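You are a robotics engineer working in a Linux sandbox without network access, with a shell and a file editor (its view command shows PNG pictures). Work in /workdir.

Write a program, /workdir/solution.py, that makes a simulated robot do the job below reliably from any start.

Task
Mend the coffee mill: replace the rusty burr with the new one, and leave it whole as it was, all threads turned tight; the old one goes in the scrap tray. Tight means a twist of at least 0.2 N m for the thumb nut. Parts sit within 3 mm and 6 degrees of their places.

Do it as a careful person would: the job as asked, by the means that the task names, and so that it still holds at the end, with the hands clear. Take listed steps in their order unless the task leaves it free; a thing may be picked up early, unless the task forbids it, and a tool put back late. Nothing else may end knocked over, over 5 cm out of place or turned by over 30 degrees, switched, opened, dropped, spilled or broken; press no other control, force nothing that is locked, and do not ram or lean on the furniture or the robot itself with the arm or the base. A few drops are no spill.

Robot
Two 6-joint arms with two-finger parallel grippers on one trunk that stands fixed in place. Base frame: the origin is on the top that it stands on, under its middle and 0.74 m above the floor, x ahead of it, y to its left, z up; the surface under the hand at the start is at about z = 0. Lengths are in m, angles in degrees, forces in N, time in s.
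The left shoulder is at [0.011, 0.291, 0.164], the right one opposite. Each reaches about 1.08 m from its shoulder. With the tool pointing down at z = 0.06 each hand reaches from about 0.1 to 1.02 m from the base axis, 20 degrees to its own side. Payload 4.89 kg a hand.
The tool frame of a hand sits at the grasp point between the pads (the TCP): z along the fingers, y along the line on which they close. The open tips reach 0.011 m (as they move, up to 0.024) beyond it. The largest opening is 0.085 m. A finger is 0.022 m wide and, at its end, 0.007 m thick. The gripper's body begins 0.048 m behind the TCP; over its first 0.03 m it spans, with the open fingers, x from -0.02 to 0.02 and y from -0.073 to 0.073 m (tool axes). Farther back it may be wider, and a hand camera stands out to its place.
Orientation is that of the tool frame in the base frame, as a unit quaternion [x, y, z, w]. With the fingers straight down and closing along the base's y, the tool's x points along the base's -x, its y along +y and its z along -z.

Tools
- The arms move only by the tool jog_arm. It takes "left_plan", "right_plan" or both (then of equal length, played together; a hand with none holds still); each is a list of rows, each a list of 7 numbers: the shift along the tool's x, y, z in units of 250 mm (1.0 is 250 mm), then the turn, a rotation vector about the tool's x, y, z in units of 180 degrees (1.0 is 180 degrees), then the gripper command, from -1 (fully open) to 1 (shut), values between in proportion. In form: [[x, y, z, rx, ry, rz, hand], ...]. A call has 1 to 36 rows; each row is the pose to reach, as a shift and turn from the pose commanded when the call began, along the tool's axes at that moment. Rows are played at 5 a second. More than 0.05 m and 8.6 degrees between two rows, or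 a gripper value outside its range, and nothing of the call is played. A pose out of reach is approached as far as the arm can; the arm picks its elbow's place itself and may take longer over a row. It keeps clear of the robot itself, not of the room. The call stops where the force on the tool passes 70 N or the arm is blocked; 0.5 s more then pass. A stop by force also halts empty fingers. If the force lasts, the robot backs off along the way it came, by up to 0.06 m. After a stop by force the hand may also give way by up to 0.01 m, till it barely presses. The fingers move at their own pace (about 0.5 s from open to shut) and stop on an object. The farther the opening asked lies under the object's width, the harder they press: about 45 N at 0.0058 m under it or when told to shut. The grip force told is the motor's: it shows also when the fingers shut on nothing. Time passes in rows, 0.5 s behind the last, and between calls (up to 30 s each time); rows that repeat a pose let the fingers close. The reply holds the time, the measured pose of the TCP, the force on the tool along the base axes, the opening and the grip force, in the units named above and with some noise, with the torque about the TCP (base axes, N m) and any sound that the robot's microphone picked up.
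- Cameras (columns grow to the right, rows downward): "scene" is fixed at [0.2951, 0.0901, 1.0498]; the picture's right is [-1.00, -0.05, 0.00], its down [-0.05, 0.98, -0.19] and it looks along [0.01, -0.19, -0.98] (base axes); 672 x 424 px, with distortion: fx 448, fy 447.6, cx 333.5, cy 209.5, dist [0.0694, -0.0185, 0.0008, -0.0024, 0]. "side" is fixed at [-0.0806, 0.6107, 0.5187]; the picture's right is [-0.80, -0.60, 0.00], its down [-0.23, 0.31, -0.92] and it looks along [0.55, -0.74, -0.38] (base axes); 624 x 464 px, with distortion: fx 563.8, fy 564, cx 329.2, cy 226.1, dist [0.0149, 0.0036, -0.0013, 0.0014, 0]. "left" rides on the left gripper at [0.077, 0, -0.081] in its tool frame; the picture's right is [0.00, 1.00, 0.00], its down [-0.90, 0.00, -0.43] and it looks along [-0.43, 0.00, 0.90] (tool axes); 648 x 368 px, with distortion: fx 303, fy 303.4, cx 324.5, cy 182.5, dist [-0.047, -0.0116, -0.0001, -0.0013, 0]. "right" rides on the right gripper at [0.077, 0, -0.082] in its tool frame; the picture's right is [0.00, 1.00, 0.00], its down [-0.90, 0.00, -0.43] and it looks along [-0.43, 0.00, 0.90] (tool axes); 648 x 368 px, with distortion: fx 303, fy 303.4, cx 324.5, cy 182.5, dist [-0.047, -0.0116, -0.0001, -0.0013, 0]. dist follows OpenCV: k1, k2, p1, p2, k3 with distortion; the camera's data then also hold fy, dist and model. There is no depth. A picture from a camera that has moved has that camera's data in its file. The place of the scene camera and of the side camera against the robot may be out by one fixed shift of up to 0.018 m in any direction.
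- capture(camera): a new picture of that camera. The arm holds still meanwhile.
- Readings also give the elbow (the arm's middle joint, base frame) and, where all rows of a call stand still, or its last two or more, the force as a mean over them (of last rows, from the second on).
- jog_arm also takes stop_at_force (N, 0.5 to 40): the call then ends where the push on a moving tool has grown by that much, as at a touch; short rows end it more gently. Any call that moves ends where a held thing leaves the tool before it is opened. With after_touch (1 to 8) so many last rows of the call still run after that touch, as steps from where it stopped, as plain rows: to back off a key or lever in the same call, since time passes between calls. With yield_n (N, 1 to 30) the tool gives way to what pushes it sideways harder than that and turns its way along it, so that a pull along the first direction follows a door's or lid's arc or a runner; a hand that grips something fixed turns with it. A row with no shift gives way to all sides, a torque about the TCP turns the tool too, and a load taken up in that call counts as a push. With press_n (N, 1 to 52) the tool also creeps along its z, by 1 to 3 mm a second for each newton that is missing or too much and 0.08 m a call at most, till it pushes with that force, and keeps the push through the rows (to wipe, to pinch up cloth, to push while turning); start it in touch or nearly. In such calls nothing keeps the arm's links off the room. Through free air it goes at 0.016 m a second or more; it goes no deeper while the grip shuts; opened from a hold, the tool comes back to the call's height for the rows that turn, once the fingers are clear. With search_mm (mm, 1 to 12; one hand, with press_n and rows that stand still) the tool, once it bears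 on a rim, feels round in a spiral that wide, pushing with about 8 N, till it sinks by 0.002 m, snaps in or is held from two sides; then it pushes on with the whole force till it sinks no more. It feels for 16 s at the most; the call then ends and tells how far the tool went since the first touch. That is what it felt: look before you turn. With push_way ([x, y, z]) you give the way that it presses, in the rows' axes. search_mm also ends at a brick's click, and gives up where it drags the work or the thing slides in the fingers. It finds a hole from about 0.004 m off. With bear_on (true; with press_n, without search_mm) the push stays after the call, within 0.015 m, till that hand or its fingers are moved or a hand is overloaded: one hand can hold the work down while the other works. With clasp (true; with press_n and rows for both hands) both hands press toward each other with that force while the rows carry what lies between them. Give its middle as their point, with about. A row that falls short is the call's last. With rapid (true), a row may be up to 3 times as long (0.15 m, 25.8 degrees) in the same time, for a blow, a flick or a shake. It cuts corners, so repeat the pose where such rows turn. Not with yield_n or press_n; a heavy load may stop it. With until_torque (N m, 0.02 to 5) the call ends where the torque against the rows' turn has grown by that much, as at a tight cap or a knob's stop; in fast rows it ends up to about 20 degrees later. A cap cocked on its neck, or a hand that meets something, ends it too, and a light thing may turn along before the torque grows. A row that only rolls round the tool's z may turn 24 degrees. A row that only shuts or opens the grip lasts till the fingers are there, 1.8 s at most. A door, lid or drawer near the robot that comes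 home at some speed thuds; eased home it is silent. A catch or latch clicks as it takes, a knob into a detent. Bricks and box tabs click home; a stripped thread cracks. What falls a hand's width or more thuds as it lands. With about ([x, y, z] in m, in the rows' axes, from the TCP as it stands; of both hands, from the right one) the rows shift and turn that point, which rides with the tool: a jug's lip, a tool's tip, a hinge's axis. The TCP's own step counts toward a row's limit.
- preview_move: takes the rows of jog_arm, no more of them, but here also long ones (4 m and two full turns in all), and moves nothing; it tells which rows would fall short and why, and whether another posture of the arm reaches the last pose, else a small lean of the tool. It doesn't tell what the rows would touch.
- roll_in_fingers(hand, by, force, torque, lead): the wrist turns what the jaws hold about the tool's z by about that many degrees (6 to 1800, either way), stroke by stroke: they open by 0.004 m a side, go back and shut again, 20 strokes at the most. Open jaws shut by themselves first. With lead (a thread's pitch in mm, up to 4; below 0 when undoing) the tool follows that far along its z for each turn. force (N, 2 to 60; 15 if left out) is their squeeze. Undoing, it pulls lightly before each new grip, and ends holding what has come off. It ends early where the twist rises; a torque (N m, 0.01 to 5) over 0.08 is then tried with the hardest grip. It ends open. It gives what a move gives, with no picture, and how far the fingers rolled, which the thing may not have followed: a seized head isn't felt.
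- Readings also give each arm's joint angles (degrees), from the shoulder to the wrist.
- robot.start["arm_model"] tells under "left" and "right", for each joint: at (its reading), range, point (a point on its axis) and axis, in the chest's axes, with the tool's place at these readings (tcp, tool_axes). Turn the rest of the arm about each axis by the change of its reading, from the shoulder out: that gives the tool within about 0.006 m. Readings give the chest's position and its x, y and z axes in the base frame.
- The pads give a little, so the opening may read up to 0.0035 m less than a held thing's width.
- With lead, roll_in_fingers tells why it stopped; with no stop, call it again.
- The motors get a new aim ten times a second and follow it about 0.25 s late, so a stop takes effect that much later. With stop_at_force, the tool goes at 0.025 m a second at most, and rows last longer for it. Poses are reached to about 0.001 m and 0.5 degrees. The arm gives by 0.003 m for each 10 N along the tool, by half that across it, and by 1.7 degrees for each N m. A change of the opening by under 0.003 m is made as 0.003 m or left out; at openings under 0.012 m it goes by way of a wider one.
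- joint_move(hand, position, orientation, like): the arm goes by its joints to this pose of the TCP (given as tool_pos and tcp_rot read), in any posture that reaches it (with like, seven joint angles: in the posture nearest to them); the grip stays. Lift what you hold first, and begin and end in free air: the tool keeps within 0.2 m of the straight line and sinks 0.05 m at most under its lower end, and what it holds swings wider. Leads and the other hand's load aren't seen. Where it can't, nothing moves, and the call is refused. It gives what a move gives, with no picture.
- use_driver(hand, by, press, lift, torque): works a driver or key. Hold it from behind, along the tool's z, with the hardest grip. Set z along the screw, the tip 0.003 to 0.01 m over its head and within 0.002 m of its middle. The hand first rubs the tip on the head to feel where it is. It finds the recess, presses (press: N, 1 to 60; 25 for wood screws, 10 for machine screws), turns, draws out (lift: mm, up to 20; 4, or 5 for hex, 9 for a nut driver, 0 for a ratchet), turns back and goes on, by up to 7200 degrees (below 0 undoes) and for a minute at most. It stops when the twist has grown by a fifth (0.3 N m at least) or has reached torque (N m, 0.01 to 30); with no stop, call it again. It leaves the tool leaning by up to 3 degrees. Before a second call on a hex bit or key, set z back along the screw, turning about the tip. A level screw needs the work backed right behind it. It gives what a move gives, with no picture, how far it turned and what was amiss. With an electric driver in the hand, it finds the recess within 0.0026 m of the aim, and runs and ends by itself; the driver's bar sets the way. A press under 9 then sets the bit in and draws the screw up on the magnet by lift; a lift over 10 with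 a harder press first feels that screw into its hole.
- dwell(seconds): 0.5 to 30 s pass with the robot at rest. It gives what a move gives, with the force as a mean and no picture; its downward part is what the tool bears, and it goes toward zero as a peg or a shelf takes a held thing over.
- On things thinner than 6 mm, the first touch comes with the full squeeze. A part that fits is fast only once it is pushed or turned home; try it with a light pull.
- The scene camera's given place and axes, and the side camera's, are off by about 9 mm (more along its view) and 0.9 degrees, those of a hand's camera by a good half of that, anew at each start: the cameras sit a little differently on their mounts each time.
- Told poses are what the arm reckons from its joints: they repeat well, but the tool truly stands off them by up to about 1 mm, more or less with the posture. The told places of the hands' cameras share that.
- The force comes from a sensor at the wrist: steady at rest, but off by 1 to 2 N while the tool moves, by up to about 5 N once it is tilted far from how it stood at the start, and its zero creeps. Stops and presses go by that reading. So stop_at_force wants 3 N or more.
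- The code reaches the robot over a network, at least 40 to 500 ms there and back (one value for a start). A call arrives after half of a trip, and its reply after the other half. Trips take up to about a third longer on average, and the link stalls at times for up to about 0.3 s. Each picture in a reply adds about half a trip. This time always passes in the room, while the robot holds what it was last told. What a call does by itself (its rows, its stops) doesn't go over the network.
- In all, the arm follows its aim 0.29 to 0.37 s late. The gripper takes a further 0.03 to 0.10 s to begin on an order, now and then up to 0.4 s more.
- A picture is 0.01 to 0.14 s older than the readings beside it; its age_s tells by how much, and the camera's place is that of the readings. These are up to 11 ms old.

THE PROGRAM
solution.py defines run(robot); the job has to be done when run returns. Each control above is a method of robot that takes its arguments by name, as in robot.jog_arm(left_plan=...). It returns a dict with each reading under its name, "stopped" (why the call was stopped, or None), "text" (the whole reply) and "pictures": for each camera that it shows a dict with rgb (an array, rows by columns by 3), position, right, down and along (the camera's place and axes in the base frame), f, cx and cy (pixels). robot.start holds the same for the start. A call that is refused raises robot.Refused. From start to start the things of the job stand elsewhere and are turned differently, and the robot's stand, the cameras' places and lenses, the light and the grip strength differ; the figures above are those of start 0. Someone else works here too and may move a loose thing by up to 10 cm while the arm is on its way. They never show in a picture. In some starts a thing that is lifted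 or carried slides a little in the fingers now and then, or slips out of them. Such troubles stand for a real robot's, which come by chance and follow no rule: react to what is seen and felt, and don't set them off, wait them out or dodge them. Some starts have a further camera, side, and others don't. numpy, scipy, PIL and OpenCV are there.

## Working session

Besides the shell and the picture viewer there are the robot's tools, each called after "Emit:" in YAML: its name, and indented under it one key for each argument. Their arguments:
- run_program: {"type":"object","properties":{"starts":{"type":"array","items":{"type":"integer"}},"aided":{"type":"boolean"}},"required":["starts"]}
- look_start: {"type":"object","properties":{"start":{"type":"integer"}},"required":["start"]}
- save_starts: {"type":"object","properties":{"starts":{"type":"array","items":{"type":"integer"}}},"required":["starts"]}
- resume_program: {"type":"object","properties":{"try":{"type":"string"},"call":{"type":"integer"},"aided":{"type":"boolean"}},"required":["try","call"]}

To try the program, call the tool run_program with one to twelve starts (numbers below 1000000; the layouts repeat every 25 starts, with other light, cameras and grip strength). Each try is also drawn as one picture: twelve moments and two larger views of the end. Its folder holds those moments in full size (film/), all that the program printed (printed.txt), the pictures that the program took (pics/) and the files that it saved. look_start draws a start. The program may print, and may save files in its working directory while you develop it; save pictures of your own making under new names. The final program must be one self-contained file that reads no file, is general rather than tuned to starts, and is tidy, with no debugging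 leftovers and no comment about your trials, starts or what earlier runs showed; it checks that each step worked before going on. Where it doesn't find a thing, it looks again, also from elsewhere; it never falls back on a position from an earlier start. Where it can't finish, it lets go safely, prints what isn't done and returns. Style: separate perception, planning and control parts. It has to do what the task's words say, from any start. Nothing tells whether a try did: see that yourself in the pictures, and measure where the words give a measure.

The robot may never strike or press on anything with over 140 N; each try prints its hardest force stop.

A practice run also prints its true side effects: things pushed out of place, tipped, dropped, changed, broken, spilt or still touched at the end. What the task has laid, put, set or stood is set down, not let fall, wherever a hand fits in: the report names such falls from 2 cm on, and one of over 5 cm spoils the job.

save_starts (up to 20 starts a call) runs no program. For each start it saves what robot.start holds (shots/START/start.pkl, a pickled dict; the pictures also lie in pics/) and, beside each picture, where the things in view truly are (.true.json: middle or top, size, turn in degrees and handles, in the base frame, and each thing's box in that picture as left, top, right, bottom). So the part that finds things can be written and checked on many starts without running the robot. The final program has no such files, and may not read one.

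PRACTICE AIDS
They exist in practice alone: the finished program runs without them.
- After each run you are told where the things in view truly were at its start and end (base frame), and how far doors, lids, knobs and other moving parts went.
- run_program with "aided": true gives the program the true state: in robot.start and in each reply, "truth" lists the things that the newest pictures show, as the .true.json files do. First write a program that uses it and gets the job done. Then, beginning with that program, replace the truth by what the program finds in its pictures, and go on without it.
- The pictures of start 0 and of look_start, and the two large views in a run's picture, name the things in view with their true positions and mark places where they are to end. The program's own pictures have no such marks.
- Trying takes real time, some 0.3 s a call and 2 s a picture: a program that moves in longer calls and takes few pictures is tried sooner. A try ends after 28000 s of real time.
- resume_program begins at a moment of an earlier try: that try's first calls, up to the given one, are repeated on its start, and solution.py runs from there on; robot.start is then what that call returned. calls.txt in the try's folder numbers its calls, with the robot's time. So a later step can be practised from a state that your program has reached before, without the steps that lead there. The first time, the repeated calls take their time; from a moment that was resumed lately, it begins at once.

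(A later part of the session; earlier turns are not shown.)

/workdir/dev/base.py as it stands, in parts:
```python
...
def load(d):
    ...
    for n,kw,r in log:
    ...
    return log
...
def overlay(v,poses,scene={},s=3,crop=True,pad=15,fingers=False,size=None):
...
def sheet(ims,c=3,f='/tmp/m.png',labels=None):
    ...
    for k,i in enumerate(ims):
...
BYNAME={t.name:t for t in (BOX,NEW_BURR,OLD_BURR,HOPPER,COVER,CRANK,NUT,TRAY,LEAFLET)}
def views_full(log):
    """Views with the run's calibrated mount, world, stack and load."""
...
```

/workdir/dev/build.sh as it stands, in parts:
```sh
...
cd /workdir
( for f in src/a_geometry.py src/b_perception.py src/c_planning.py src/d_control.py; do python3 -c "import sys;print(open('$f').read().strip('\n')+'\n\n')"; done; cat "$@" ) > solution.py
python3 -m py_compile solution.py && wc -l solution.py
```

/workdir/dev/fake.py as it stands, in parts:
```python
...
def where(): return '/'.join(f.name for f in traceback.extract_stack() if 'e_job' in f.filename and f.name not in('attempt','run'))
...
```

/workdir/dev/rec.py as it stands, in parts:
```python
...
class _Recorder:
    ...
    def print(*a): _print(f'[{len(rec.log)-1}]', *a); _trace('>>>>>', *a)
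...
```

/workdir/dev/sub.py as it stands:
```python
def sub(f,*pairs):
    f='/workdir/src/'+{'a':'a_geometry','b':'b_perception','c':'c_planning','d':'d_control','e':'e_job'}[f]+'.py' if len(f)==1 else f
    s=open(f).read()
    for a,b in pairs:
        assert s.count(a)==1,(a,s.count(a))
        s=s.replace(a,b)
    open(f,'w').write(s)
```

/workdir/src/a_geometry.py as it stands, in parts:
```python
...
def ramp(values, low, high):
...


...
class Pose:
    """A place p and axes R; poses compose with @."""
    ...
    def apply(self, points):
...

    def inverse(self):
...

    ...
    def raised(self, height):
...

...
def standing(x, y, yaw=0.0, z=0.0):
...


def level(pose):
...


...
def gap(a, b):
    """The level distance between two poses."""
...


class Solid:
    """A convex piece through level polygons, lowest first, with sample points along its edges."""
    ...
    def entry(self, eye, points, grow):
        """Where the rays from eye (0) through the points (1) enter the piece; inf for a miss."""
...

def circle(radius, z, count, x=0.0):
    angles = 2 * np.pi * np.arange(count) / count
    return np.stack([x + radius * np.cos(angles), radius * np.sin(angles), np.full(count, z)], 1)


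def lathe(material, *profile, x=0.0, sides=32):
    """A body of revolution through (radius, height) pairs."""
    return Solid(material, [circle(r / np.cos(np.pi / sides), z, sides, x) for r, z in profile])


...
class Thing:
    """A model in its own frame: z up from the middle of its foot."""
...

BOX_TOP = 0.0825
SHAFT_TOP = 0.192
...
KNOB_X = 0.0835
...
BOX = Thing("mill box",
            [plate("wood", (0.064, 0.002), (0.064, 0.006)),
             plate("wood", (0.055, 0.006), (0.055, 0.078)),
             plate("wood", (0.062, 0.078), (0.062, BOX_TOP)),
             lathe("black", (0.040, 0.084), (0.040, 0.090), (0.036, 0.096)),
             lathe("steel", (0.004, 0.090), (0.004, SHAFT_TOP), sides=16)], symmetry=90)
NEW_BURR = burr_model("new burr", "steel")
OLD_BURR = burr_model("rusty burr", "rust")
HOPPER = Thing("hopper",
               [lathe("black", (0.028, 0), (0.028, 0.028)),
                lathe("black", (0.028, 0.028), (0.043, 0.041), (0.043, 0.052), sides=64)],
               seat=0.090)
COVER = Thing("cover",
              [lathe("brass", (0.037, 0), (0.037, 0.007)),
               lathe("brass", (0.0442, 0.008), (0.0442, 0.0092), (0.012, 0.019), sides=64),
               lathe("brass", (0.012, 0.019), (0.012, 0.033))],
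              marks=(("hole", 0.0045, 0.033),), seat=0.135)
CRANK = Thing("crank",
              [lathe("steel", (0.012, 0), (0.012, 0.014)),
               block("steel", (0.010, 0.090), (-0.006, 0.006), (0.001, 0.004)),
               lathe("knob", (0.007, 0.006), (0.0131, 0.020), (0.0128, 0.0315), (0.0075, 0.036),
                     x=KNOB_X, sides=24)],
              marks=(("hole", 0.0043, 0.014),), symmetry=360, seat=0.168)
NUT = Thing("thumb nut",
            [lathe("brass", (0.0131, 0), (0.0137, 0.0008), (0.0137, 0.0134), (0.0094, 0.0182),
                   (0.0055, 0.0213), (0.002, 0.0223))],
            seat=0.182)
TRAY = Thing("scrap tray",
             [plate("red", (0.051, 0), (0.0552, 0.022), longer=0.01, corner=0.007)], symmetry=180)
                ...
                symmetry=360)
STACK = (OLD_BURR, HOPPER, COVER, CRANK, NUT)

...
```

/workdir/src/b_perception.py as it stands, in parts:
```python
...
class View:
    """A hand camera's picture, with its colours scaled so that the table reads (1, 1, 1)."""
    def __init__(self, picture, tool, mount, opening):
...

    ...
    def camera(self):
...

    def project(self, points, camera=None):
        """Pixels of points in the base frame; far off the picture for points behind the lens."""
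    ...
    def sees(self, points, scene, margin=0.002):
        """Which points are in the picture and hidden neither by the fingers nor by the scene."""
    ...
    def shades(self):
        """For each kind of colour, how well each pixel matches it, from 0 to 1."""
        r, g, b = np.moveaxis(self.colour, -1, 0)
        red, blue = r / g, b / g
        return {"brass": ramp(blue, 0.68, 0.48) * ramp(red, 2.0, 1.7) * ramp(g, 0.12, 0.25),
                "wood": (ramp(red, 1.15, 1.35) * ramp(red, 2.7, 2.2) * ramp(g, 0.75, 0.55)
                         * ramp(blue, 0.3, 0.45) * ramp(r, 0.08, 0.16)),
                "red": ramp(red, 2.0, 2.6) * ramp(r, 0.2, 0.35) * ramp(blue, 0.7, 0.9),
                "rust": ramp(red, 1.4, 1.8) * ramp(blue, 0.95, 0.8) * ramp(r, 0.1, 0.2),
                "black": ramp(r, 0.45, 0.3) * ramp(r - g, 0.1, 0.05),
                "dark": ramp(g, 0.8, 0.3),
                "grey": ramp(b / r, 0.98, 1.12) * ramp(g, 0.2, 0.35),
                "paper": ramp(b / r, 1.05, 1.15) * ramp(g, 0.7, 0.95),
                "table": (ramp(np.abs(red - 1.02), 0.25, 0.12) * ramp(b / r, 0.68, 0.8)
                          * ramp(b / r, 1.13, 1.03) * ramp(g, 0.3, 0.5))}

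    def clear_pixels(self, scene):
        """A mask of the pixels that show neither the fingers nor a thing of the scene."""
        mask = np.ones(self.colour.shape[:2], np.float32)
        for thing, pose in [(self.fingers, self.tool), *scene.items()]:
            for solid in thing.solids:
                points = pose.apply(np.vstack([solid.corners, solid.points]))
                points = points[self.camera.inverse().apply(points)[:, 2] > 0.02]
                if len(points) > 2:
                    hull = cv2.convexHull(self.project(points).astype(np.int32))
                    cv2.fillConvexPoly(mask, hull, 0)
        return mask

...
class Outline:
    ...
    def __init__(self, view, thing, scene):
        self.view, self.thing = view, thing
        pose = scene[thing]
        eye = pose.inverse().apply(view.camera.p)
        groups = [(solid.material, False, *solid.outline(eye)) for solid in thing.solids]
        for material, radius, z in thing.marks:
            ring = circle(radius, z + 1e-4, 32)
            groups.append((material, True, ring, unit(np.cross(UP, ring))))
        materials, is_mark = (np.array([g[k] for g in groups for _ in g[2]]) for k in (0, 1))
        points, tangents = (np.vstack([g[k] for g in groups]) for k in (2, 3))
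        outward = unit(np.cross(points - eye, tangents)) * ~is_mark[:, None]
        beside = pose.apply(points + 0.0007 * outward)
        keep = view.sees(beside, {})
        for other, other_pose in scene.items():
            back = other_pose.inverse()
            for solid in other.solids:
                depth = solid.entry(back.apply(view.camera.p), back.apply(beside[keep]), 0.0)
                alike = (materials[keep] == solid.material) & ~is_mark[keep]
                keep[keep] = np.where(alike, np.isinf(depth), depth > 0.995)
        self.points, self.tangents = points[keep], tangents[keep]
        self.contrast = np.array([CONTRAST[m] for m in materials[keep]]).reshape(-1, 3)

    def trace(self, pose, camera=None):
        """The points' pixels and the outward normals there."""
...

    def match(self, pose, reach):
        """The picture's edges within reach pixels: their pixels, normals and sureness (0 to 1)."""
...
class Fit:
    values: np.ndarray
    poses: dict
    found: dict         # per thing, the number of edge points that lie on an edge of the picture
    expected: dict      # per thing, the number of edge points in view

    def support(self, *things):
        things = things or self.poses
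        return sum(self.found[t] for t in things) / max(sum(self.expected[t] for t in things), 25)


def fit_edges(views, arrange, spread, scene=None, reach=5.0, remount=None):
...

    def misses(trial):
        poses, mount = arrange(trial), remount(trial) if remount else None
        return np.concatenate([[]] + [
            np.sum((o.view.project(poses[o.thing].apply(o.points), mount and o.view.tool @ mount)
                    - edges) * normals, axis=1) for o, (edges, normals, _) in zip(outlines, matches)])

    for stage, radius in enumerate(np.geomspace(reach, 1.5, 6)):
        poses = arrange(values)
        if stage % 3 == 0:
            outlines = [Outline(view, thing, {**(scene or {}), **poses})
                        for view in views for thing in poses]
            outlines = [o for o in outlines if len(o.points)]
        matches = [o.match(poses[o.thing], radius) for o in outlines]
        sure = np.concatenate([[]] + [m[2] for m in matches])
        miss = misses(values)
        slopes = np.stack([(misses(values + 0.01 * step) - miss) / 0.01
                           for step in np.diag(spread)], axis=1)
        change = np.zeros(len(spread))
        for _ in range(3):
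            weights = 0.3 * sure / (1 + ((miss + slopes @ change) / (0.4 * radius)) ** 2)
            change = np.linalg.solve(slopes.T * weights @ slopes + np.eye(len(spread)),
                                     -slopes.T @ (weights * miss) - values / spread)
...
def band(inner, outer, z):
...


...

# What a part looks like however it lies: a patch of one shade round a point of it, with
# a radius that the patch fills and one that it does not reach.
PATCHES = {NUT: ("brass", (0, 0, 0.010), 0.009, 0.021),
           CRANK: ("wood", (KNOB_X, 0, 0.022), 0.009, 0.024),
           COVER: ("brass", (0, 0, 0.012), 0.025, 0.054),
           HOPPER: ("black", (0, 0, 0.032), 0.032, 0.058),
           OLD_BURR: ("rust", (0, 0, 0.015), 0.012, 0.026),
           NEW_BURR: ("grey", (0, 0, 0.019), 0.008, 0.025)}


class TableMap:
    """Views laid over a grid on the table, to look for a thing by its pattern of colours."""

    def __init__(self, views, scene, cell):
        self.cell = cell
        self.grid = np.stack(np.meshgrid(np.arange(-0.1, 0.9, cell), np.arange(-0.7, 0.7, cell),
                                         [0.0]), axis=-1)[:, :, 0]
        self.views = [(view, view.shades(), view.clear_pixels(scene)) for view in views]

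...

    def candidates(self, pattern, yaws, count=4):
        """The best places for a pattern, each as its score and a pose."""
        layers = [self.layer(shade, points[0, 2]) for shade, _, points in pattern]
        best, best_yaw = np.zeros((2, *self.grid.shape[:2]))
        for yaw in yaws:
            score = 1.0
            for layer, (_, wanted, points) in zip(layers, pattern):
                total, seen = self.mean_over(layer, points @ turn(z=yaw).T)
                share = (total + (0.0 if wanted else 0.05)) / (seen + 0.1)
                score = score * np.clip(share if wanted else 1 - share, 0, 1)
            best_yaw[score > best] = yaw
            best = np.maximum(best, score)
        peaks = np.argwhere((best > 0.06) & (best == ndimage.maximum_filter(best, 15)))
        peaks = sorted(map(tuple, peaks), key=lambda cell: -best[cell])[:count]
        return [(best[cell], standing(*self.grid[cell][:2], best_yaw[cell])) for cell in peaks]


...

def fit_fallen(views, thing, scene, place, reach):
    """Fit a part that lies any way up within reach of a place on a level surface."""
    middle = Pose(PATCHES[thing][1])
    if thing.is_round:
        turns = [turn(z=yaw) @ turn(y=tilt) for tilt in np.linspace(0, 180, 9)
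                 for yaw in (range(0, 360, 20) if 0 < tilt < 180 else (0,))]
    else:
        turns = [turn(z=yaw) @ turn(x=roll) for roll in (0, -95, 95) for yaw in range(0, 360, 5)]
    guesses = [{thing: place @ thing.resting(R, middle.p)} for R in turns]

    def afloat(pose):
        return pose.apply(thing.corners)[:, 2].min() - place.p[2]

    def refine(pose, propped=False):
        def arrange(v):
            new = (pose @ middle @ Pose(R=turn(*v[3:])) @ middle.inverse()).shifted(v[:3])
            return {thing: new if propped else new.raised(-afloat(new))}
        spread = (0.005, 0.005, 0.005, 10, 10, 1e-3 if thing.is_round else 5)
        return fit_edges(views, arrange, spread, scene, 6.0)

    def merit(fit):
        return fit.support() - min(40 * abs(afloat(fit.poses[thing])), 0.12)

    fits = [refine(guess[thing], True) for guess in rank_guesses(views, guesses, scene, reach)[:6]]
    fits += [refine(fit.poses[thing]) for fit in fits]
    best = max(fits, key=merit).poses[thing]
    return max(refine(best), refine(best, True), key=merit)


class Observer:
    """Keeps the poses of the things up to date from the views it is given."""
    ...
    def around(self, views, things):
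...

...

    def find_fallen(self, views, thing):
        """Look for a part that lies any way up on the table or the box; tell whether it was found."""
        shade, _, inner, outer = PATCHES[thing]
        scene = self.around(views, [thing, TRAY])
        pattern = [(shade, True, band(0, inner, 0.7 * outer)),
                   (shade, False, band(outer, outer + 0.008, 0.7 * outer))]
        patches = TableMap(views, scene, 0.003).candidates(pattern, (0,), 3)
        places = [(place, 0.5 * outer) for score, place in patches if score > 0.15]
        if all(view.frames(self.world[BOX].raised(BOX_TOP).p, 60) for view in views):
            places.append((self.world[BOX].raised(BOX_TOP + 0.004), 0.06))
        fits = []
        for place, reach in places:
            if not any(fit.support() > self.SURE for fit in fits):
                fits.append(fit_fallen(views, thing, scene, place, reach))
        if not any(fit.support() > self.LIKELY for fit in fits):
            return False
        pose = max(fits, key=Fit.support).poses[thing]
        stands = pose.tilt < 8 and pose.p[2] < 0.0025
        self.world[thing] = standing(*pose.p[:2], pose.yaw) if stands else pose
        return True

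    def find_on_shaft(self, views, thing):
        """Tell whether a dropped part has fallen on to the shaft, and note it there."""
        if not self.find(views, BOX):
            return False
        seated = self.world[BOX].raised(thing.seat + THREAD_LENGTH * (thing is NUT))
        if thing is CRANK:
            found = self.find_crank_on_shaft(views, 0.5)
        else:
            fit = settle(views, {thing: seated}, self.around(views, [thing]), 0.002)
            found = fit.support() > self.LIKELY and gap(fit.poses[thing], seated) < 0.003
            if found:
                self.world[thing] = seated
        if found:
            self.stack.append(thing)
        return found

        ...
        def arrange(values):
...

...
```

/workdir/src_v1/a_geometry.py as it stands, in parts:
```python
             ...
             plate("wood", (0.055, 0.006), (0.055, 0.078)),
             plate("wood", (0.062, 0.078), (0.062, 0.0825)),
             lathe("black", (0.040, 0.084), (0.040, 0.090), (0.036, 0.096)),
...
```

View /tmp/m.png

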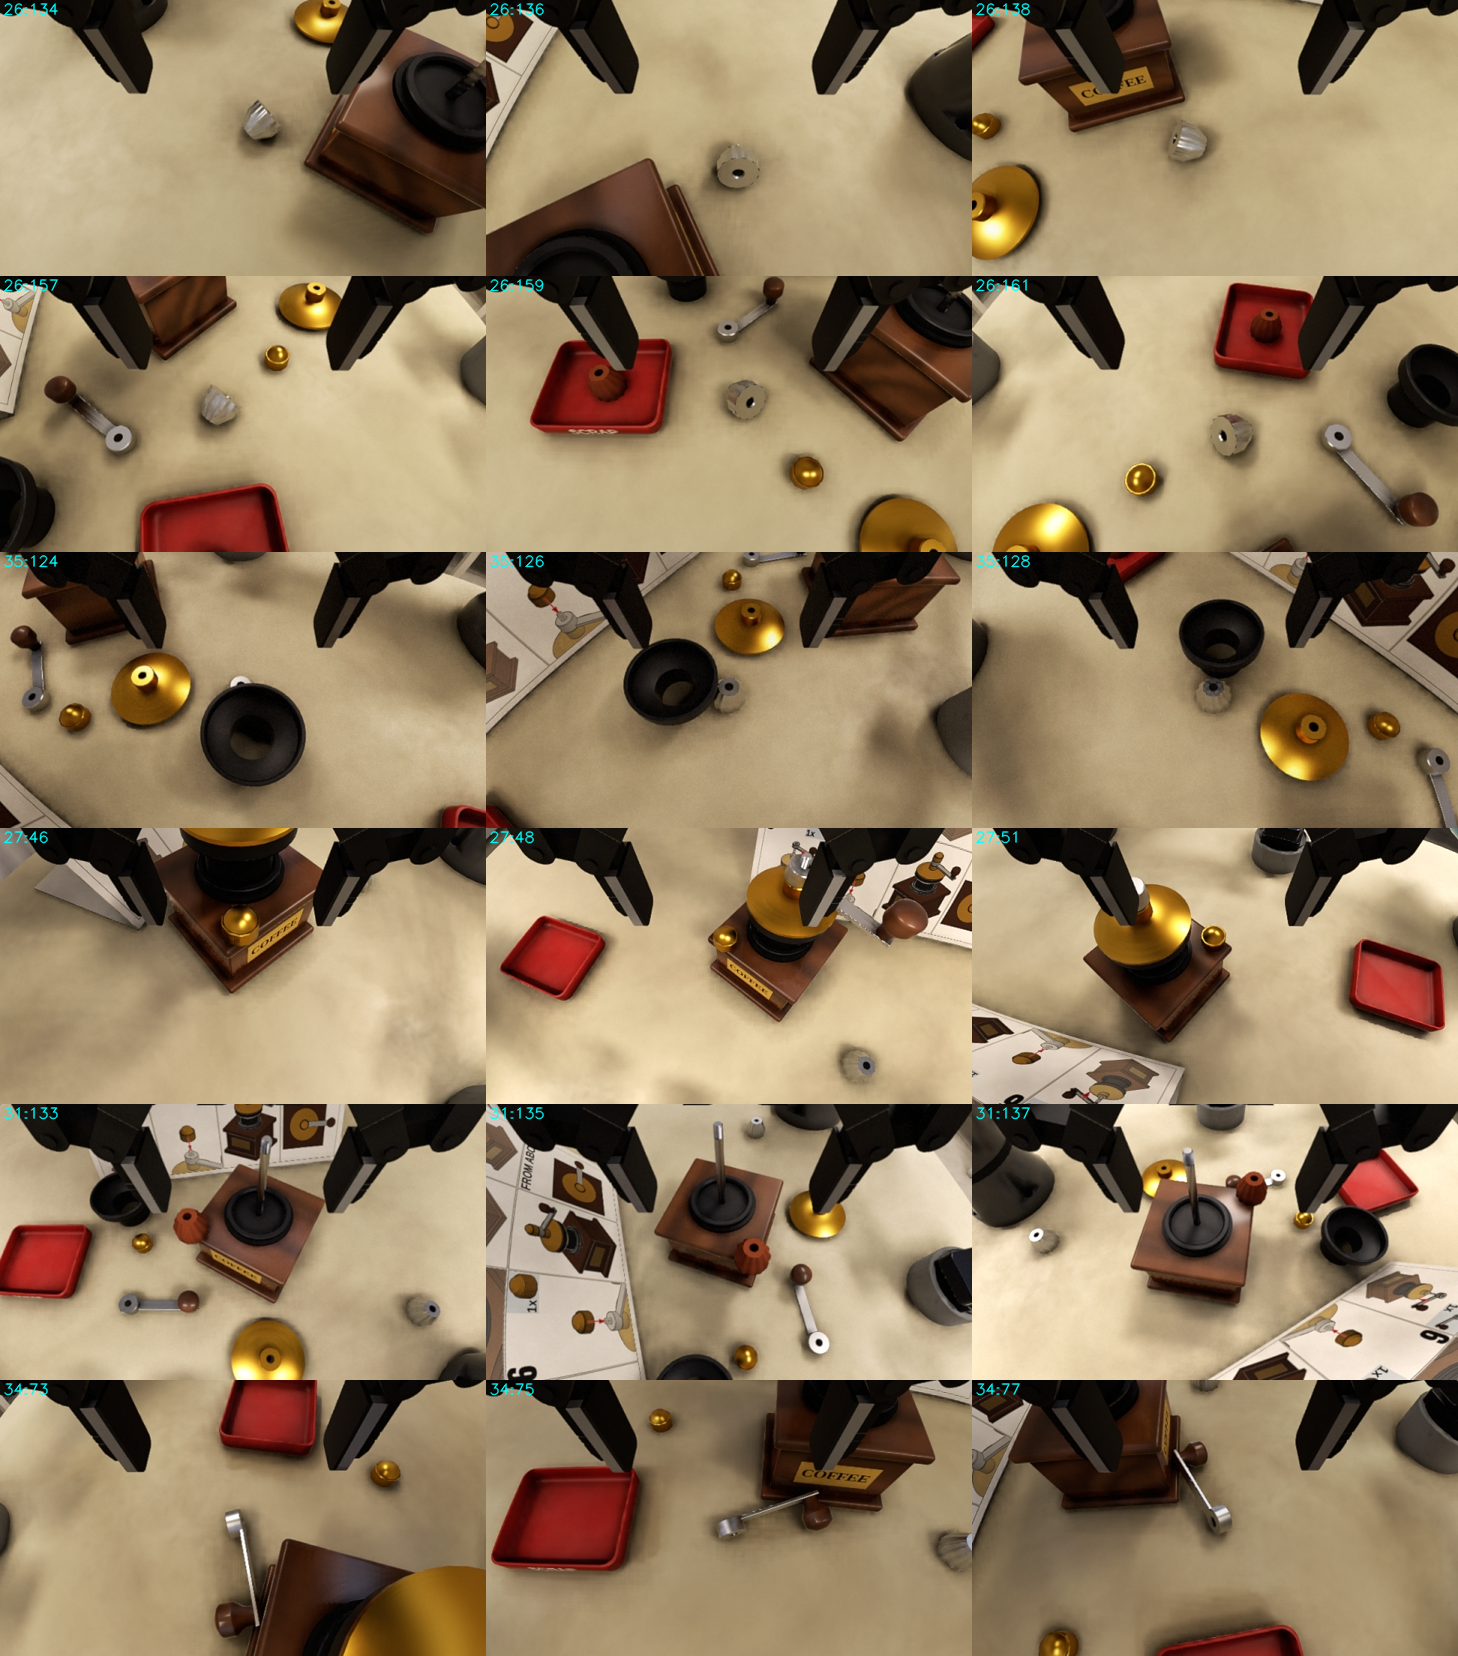

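```bash
cd /workdir && cat > dev/mkfallen.py <<'E'
exec(open('/workdir/dev/base.py').read())
import re
os.makedirs('/tmp/fc',exist_ok=True)
for d in sorted(os.listdir('runs')):
    if not any(d.startswith(a) for a in sys.argv[1:]): continue
    cases=[];n=0
    for l in open(f'runs/{d}/trace.txt'):
        if l[0].isdigit(): n=int(l.split()[0])
        m=re.match(r'\s+fallen (.*?) (True|False)',l)
        if m: cases.append((n,m[1]))
    if d=='012_start4': cases=[(116,'new burr')]
    if not cases: continue
    log=load(d); V=views_full(log)
    if len(cases)>8: cases=cases[:6]+cases[-1:]
    for n,name in cases:
        ks=[k for k in sorted(V) if k<=n][-3:]; v=V[ks[-1]]; th=BYNAME[name]; W=dict(V[ks[-2]].world); T=v.truth
        if gap(W[BOX],T[BOX])>0.01:
            for t in [BOX]+v.stack: W[t]=standing(*T[BOX].p[:2],T[BOX].yaw,t.seat*(t is not BOX))
        tn={'crank':'mill crank','hopper':'mill hopper','cover':'hopper cover'}.get(name,name)
        tr=[t for _,_,r in log[:n+1] for t in r.get('truth',[]) if t['name']==tn][-1]
        pickle.dump(dict(name=name,truth=tr,stack=[t.name for t in v.stack],world={t.name:(p.p,p.R) for t,p in W.items()},
          views=[(V[k].picture,(V[k].tool.p,V[k].tool.R),(v.mount.p,v.mount.R)) for k in ks]),open(f'/tmp/fc/{d[:3]}_{d[9:]}_{n}.pkl','wb'))
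E
cat > dev/fc.py <<'E'
exec(open('/workdir/dev/base.py').read())
def case(f):
    c=pickle.load(open(f,'rb')); o=Observer(); o.world.update({BYNAME[n]:Pose(*p) for n,p in c['world'].items()}); o.stack[:]=[BYNAME[n] for n in c['stack']]
    return o,[View(p,Pose(*t),Pose(*m),0.085) for p,t,m in c['views']],BYNAME[c['name']],c['truth']
def mid(th): return (th.corners.max(0)+th.corners.min(0))/2
def main(pats,verbose):
    global fit_fallen
    ff=fit_fallen; ims=[];lab=[]
    for f in sorted(glob.glob('/tmp/fc/*.pkl')):
        if not any(p in f for p in pats): continue
        o,vs,th,tr=case(f); c=np.array(tr['centre']); L=[]
        def fit_fallen(*a):
            r=ff(*a); P=r.poses[th]; L.append(f'({r.support():.2f} {r.confirmed():.2f} d{np.linalg.norm(P.apply(mid(th))-c)*1e3:.0f})'); return r
        seen=sum(bool(v.sees(c[None],o.around(vs,[th,TRAY]))[0]) for v in vs); t=time.time(); r=o.find_fallen(vs,th); P=o.world.get(th)
        e=np.round((P.apply(mid(th))-c)*1e3) if r else None
        ok=(np.linalg.norm(e)<5 and abs(P.tilt-tr['tilt'])<13) if r else seen<2
        if verbose or not ok: print('ok ' if ok else 'BAD',f[8:-4],th.name,'seen',seen,'t',tr['tilt'],'->',(e.tolist(),round(P.tilt)) if r else None,*L,f'{time.time()-t:.0f}s',flush=True)
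        if r and (verbose>1 or not ok):
            for v in vs: ims.append(overlay(v,{th:P},{BOX:o.world[BOX]},size=200,pad=20)); lab.append(f[8:-4])
    if ims: sheet(ims,9,labels=lab)
if __name__=='__main__': main(sys.argv[2:] or [''],int(sys.argv[1]))
E
python3 dev/mkfallen.py 012_start4 014 015 016; ls /tmp/fc | tr '\n' ' '
cat > /tmp/t.py <<'E'
__name__='x'
exec(open('/workdir/dev/fc.py').read())
ims=[]
for f in ('016_26_161','016_35_128','016_31_137','012_4_116'):
    o,vs,th,tr=case(f'/tmp/fc/{f}.pkl')
    for v in vs:
        sl=np.hypot(*(s[...,1] for s in v.slopes))/(v.colour[...,1]+0.3); b=cv2.GaussianBlur(sl,(0,0),2.0)
        px=v.project(np.array(tr['centre'])).astype(int); P=np.s_[px[1]-8:px[1]+8,px[0]-8:px[0]+8]; c=v.colour[P].reshape(-1,3)
        print(f,np.round(np.percentile(b[P],[10,50,90]),3),np.round(np.percentile(b[v.shades()['table']>0.9],[50,90]),3),np.round(np.median(c[:,0]/c[:,1]),2),np.round(np.median(c[:,2]/c[:,1]),2))
        m=v.clear_pixels(o.around(vs,[th])); sh=v.shades()
        ims.append(cv2.resize((np.dstack([ramp(b,0.01,0.025),sh['rust' if th is OLD_BURR else 'grey']*0.8,1-m])*255).astype(np.uint8),None,fx=0.7,fy=0.7)[::-1,::-1])
sheet(ims,3)
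E
python3 /tmp/t.py
```

```text
012_4_116.pkl 014_5_125.pkl 014_5_157.pkl 014_5_44.pkl 014_5_50.pkl 015_24_118.pkl 015_7_143.pkl 015_7_149.pkl 015_7_155.pkl 015_7_161.pkl 015_7_167.pkl 015_7_173.pkl 015_7_210.pkl 016_25_103.pkl 016_25_120.pkl 016_25_136.pkl 016_25_152.pkl 016_25_314.pkl 016_25_81.pkl 016_25_87.pkl 016_26_118.pkl 016_26_138.pkl 016_26_144.pkl 016_26_161.pkl 016_26_168.pkl 016_26_50.pkl 016_27_199.pkl 016_27_51.pkl 016_27_57.pkl 016_27_63.pkl 016_27_69.pkl 016_27_80.pkl 016_27_86.pkl 016_31_137.pkl 016_31_143.pkl 016_31_155.pkl 016_31_161.pkl 016_34_50.pkl 016_34_71.pkl 016_34_77.pkl 016_35_103.pkl 016_35_128.pkl 016_35_134.pkl 016_35_146.pkl 016_35_154.pkl 016_35_97.pkl 016_26_161 [0.015 0.019 0.027] [0.005 0.026] 0.98 1.19
016_26_161 [0.005 0.025 0.158] [0.003 0.021] 1.04 0.95
016_26_161 [0.01  0.021 0.036] [0.006 0.028] 1.02 0.97
016_35_128 [0.016 0.034 0.166] [0.007 0.03 ] 1.03 1.2
016_35_128 [0.016 0.034 0.154] [0.005 0.026] 0.98 1.11
016_35_128 [0.015 0.045 0.13 ] [0.006 0.025] 0.97 1.19
016_31_137 [0.007 0.021 0.078] [0.003 0.03 ] 2.13 0.63
016_31_137 [0.028 0.046 0.124] [0.005 0.043] 2.12 0.64
016_31_137 [0.02  0.045 0.077] [0.004 0.034] 2.66 0.5
012_4_116 [0.035 0.058 0.086] [0.004 0.03 ] 0.93 1.23
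012_4_116 [0.026 0.042 0.083] [0.005 0.03 ] 0.92 1.23
012_4_116 [0.042 0.05  0.088] [0.004 0.025] 0.95 1.2
```

View /tmp/m.png

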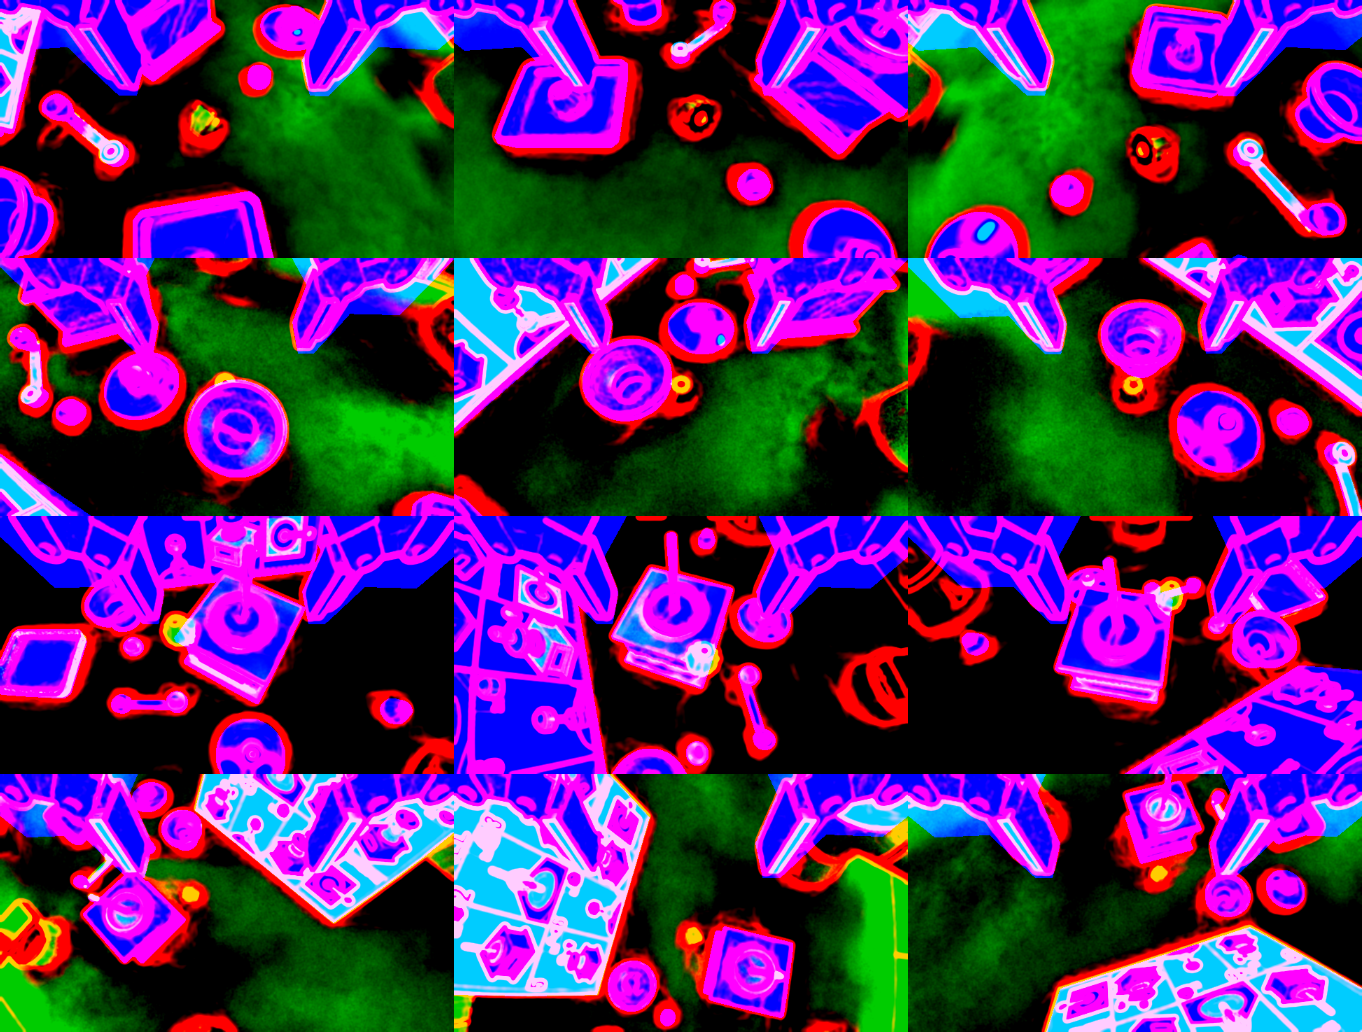

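```bash
cd /workdir && python3 - <<'E'
exec(open('dev/sub.py').read())
sub('a',("""STACK = (OLD_BURR""","""ROBOT_FEET = Thing("robot's feet",
                   [lathe("black", (0.08, 0), (0.08, 0.24), x=0.011, y=y) for y in (-0.291, 0.291)]
                   + [lathe("black", (0.06, 0), (0.06, 0.14))])
STACK = (OLD_BURR"""),
("""def circle(radius, z, count, x=0.0):""","""def circle(radius, z, count):"""),
("np.stack([x + radius * np.cos(angles)","np.stack([radius * np.cos(angles)"),
("def lathe(material, *profile, x=0.0, sides=32):","def lathe(material, *profile, x=0.0, y=0.0, sides=32):"),
("    return Solid(material, [circle(r / np.cos(np.pi / sides), z, sides, x) for r, z in profile])",
 "    return Solid(material, [circle(r / np.cos(np.pi / sides), z, sides) + (x, y, 0)\n                            for r, z in profile])"),
("BOX_TOP = 0.0825","BOX_TOP = 0.086"),("(0.062, BOX_TOP)","(0.062, 0.0825)"))
s=open('src/b_perception.py').read()
a=s.index('    def find_fallen('); b=s.index('    def find_on_shaft(')
s=s[:a]+'''    def likely_places(self, views, thing, scene):
        """Places on the table and on the box where something like the part shows, best first."""
        shades, _, inner, outer = PATCHES[thing]
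        on_shaft = {t: scene[t] for t in self.stack}
        places = []
        for floor, area in ((0.0, TableMap(views, scene, 0.003)),
                            (BOX_TOP, TableMap(views, on_shaft, 0.003, scene[BOX].p, (0.11, 0.11)))):
            z = floor + 0.7 * outer
            for shade in shades:
                pattern = [(shade, True, band(0, inner, z)),
                           (shade, False, band(outer, outer + 0.008, z))]
                places += [(score, place.raised(floor)) for score, place in area.candidates(pattern)]
        return [place for score, place in sorted(places, key=lambda p: -p[0])[:5] if score > 0.15]

    def find_fallen(self, views, thing):
        """Look for a part that may lie any way up; tell whether two views agree on it."""
        scene, fits = {**self.around(views, [thing, TRAY]), ROBOT_FEET: Pose()}, []
        for place in self.likely_places(views, thing, scene):
            fits.append(fit_fallen(views, thing, scene, place))
            if fits[-1].confirmed() > self.SURE:
                break
        if not any(fit.confirmed() > self.LIKELY for fit in fits):
            return False
        pose = max(fits, key=Fit.confirmed).poses[thing]
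        self.world[thing] = level(pose) if pose.tilt < 8 else pose
        return True

'''+s[b:]
open('src/b_perception.py','w').write(s)
sub('b',("""        red, blue = r / g, b / g
        return {""","""        red, blue = r / g, b / g
        detail = cv2.GaussianBlur(np.abs(g - cv2.GaussianBlur(g, (0, 0), 2)), (0, 0), 2) / (g + 0.3)
        return {"busy": ramp(detail, 0.006, 0.018),
                """),
("""                    cv2.fillConvexPoly(mask, hull, 0)
        return mask""","""                    cv2.fillConvexPoly(mask, hull, 0)
        return cv2.erode(mask, np.ones((7, 7)))"""),
("""        keep = view.sees(beside, {})
        for other, other_pose in scene.items():
            back = other_pose.inverse()
            for solid in other.solids:
                depth = solid.entry(back.apply(view.camera.p), back.apply(beside[keep]), 0.0)
                alike = (materials[keep] == solid.material) & ~is_mark[keep]
                keep[keep] = np.where(alike, np.isinf(depth), depth > 0.995)
""","""        keep = np.ones(len(points), bool)

        def hide_behind(other):
            back = scene[other].inverse()
            for solid in other.solids:
                depth = solid.entry(back.apply(view.camera.p), back.apply(beside[keep]), 0.0)
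                alike = (materials[keep] == solid.material) & ~is_mark[keep]
                keep[keep] = np.where(alike, np.isinf(depth), depth > 0.995)

        hide_behind(thing)
        self.whole = keep.sum()
        keep &= view.sees(beside, {})
        for other in scene.keys() - {thing}:
            hide_behind(other)
"""),
("""    found: dict         # per thing, the number of edge points that lie on an edge of the picture
    expected: dict      # per thing, the number of edge points in view

    def support(self, *things):
        things = things or self.poses
        return sum(self.found[t] for t in things) / max(sum(self.expected[t] for t in things), 25)
""","""    hits: dict      # per outline, how many of its points lie on an edge of the picture

    def support(self, *things):
        \"\"\"The share of the points in view that lie on an edge.\"\"\"
        outlines = [o for o in self.hits if o.thing in (things or self.poses)]
        return sum(self.hits[o] for o in outlines) / max(sum(len(o.points) for o in outlines), 25)

    def confirmed(self):
        \"\"\"The share of the whole outline that shows in each of two views at least.\"\"\"
        return sorted([0.0, 0.0] + [hits / o.whole for o, hits in self.hits.items()])[-2]
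"""),
("""    poses = arrange(values)
    found, expected = dict.fromkeys(poses, 0.0), dict.fromkeys(poses, 0)
    for o, part in zip(outlines, np.split(hits, np.cumsum([len(o.points) for o in outlines]))):
        found[o.thing] += part.sum()
        expected[o.thing] += len(part)
    return Fit(values, poses, found, expected)
""","""    parts = np.split(hits, np.cumsum([len(o.points) for o in outlines]))
    return Fit(values, arrange(values), {o: part.sum() for o, part in zip(outlines, parts)})
"""),
("""# What a part looks like however it lies: a patch of one shade round a point of it, with
# a radius that the patch fills and one that it does not reach.
PATCHES = {NUT: ("brass", (0, 0, 0.010), 0.009, 0.021),
           CRANK: ("wood", (KNOB_X, 0, 0.022), 0.009, 0.024),
           COVER: ("brass", (0, 0, 0.012), 0.025, 0.054),
           HOPPER: ("black", (0, 0, 0.032), 0.032, 0.058),
           OLD_BURR: ("rust", (0, 0, 0.015), 0.012, 0.026),
           NEW_BURR: ("grey", (0, 0, 0.019), 0.008, 0.025)}
""","""# What a part looks like however it lies: a patch of one of some shades round a point of it,
# with a radius that the patch fills and one that it does not reach.
PATCHES = {NUT: (["brass"], (0, 0, 0.010), 0.009, 0.021),
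           CRANK: (["wood"], (KNOB_X, 0, 0.022), 0.009, 0.024),
           COVER: (["brass"], (0, 0, 0.012), 0.025, 0.054),
           HOPPER: (["black"], (0, 0, 0.032), 0.032, 0.058),
           OLD_BURR: (["rust"], (0, 0, 0.015), 0.012, 0.026),
           NEW_BURR: (["busy", "grey"], (0, 0, 0.015), 0.013, 0.026)}
"""),
("""    def __init__(self, views, scene, cell):
        self.cell = cell
        self.grid = np.stack(np.meshgrid(np.arange(-0.1, 0.9, cell), np.arange(-0.7, 0.7, cell),
                                         [0.0]), axis=-1)[:, :, 0]
""","""    def __init__(self, views, scene, cell, middle=(0.4, 0.0), reach=(0.5, 0.7)):
        self.cell = cell
        xs, ys = (np.arange(m - r, m + r, cell) for m, r in zip(middle, reach))
        self.grid = np.stack(np.meshgrid(xs, ys, [0.0]), axis=-1)[:, :, 0]
"""),
("def candidates(self, pattern, yaws, count=4):","def candidates(self, pattern, yaws=(0,)):"),
("                share = (total + (0.0 if wanted else 0.05)) / (seen + 0.1)\n                score = score * np.clip(share if wanted else 1 - share, 0, 1)",
 "                score = score * np.clip(total / np.maximum(seen + 0.1, enough) if wanted\n                                        else 1 - (total + 0.05) / (seen + 0.1), 0, 1)"),
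("        best, best_yaw = np.zeros((2, *self.grid.shape[:2]))\n","        best, best_yaw = np.zeros((2, *self.grid.shape[:2]))\n        enough = 0.7 * min(len(self.views), 3)\n"),
("-best[cell])[:count]","-best[cell])[:4]"),
("""def fit_fallen(views, thing, scene, place, reach):
    \"\"\"Fit a part that lies any way up within reach of a place on a level surface.\"\"\"
    middle = Pose(PATCHES[thing][1])""","""def fit_fallen(views, thing, scene, place):
    \"\"\"Fit a part that lies any way up near a place on a level surface, maybe propped on a rim.\"\"\"
    middle, reach = Pose(PATCHES[thing][1]), 0.012"""))
E
(python3 dev/fc.py 1 012 014 015 016_25 016_26 > /tmp/a1 & python3 dev/fc.py 1 016_27 016_3 > /tmp/a2; wait; cat /tmp/a1 /tmp/a2 | cut -c1-200)
```

```text
ok  012_4_116 new burr seen 3 t 90 -> ([-0.0, 4.0, -1.0], 82) (0.68 0.79 d4) 2s
ok  014_5_125 new burr seen 3 t 0 -> ([-1.0, -0.0, 0.0], 0) (0.80 0.80 d1) 4s
ok  014_5_157 hopper seen 3 t 0 -> ([-1.0, -0.0, -1.0], 0) (0.81 0.80 d2) 3s
ok  014_5_44 thumb nut seen 3 t 0 -> ([-2.0, 1.0, 1.0], 0) (0.89 0.85 d2) 2s
ok  014_5_50 thumb nut seen 3 t 0 -> ([-1.0, -0.0, 0.0], 0) (0.91 0.92 d1) 2s
ok  015_24_118 new burr seen 3 t 0 -> ([-1.0, -1.0, 0.0], 0) (0.76 0.75 d1) 4s
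ok  015_7_143 hopper seen 3 t 70 -> ([-1.0, 1.0, -3.0], 72) (0.55 0.51 d3) (0.28 0.08 d233) (0.26 0.00 d218) 5s
ok  015_7_149 hopper seen 3 t 70 -> ([-2.0, 1.0, -0.0], 70) (0.54 0.55 d2) (0.45 0.16 d225) 5s
BAD 015_7_155 hopper seen 2 t 70 -> None (0.69 0.43 d6) (0.31 0.18 d705) (0.36 0.23 d379) (0.32 0.18 d769) (0.36 0.28 d384) 7s
BAD 015_7_161 hopper seen 3 t 70 -> None (0.49 0.42 d2) (0.31 0.07 d211) 5s
ok  015_7_167 hopper seen 0 t 70 -> None (0.30 0.34 d714) (0.29 0.19 d408) (0.13 0.01 d837) (0.21 0.00 d832) 6s
ok  015_7_173 hopper seen 3 t 70 -> ([-1.0, 1.0, -3.0], 71) (0.61 0.63 d3) (0.29 0.16 d251) (0.38 0.10 d356) (0.55 0.12 d360) (0.57 0.12 d360) 6s
ok  015_7_210 hopper seen 3 t 70 -> ([-1.0, 1.0, -3.0], 71) (0.47 0.49 d3) (0.34 0.28 d458) (0.49 0.16 d254) (0.30 0.21 d535) 5s
ok  016_25_103 cover seen 3 t 144 -> ([0.0, -1.0, -0.0], 145) (0.95 0.99 d1) 4s
ok  016_25_120 cover seen 3 t 144 -> ([-0.0, -2.0, 0.0], 144) (0.95 0.93 d2) 4s
ok  016_25_136 cover seen 3 t 144 -> ([-1.0, -1.0, 0.0], 144) (0.97 0.97 d1) 4s
ok  016_25_152 cover seen 3 t 144 -> ([0.0, -1.0, 0.0], 144) (0.93 0.99 d1) 4s
ok  016_25_314 cover seen 3 t 143 -> ([-0.0, -1.0, 0.0], 144) (0.95 0.98 d1) 3s
ok  016_25_81 cover seen 0 t 144 -> None (0.38 0.00 d51) (0.12 0.06 d368) 9s
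ok  016_25_87 cover seen 3 t 144 -> ([-0.0, -1.0, 0.0], 145) (0.99 0.99 d1) 4s
ok  016_26_118 new burr seen 3 t 0 -> ([2.0, 1.0, 0.0], 0) (0.79 0.80 d1) 5s
ok  016_26_138 new burr seen 3 t 118 -> ([2.0, 1.0, 0.0], 123) (0.56 0.55 d2) (0.56 0.55 d2) (0.67 0.48 d218) (0.67 0.34 d227) (0.21 0.06 d102) 19s
BAD 016_26_144 new burr seen 2 t 118 -> ([-231.0, -65.0, -1.0], 110) (0.59 0.55 d3) (0.58 0.54 d3) (0.40 0.08 d507) (0.72 0.71 d240) 9s
ok  016_26_161 new burr seen 3 t 117 -> ([0.0, 0.0, 1.0], 120) (0.54 0.39 d110) (0.52 0.55 d1) (0.46 0.50 d101) (0.48 0.21 d187) (0.26 0.16 d120) 22s
BAD 016_26_168 new burr seen 1 t 117 -> ([-406.0, -135.0, 1.0], 121) (0.86 0.48 d426) (0.41 0.00 d434) (0.36 0.02 d304) (0.12 0.04 d334) (0.45 0.59 d428) 10s
ok  016_26_50 thumb nut seen 3 t 0 -> ([1.0, -0.0, 0.0], 0) (0.95 0.99 d1) 2s
ok  016_27_199 thumb nut seen 0 t 0 -> None (0.10 0.00 d62) (0.27 0.00 d76) 1s
ok  016_27_51 thumb nut seen 3 t 0 -> ([1.0, -0.0, 0.0], 0) (0.55 0.64 d1) (0.19 0.00 d66) (0.19 0.00 d98) 7s
ok  016_27_57 thumb nut seen 2 t 0 -> ([1.0, -1.0, 0.0], 0) (0.69 0.51 d1) (0.18 0.00 d59) 3s
ok  016_27_63 thumb nut seen 1 t 0 -> None (0.80 0.00 d8) (0.19 0.00 d67) 2s
ok  016_27_69 thumb nut seen 2 t 0 -> ([1.0, -0.0, 0.0], 0) (0.70 0.61 d1) (0.23 0.00 d57) (0.19 0.00 d95) 6s
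ok  016_27_80 thumb nut seen 0 t 0 -> None 0s
ok  016_27_86 thumb nut seen 2 t 0 -> ([1.0, -1.0, 0.0], 0) (0.73 0.50 d2) (0.18 0.00 d63) 3s
ok  016_31_137 rusty burr seen 3 t 0 -> ([1.0, 0.0, 0.0], 0) (0.74 0.73 d1) 4s
BAD 016_31_143 rusty burr seen 2 t 0 -> ([-60.0, -36.0, -79.0], 60) (0.72 0.53 d1) (0.79 0.00 d91) (0.58 0.71 d105) 7s
ok  016_31_155 rusty burr seen 1 t 0 -> None (0.47 0.06 d32) (0.82 0.00 d201) (0.76 0.00 d196) (0.84 0.00 d85) (0.36 0.18 d126) 12s
ok  016_31_161 rusty burr seen 3 t 0 -> ([0.0, 1.0, 0.0], 0) (0.74 0.75 d1) 6s
ok  016_34_50 thumb nut seen 3 t 0 -> ([-2.0, 1.0, 0.0], 0) (0.91 0.93 d2) 2s
ok  016_34_71 crank seen 3 t 102 -> ([-0.0, 0.0, 1.0], 101) (0.63 0.62 d1) (0.31 0.13 d102) (0.24 0.15 d96) (0.26 0.16 d96) (0.22 0.08 d89) 46s
ok  016_34_77 crank seen 3 t 102 -> ([-1.0, 1.0, 1.0], 100) (0.54 0.59 d2) (0.27 0.10 d108) (0.31 0.18 d114) (0.18 0.12 d104) (0.35 0.19 d106) 39s
ok  016_35_103 hopper seen 3 t 0 -> ([1.0, 1.0, -1.0], 0) (0.97 0.96 d2) 3s
ok  016_35_128 new burr seen 2 t 0 -> ([1.0, 1.0, 0.0], 0) (0.75 0.67 d2) (0.84 0.50 d310) (0.36 0.02 d231) (0.60 0.07 d251) (0.74 0.66 d2) 10s
BAD 016_35_134 new burr seen 1 t 0 -> ([-327.0, 57.0, 3.0], 124) (0.37 0.50 d226) (0.34 0.03 d259) (0.52 0.01 d175) (0.51 0.70 d331) 10s
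BAD 016_35_146 new burr seen 1 t 0 -> ([-197.0, 389.0, 1.0], 113) (0.79 0.55 d16) (0.57 0.54 d104) (0.65 0.68 d436) (0.47 0.45 d688) (0.47 0.24 d230) 8s
BAD 016_35_154 new burr seen 0 t 0 -> ([21.0, 318.0, 3.0], 129) (0.52 0.11 d326) (0.47 0.53 d362) (0.29 0.35 d347) (0.31 0.33 d255) (0.66 0.60 d319) 14s
ok  016_35_97 hopper seen 3 t 0 -> ([1.0, 1.0, -1.0], 0) (0.92 0.90 d2) 3s
```

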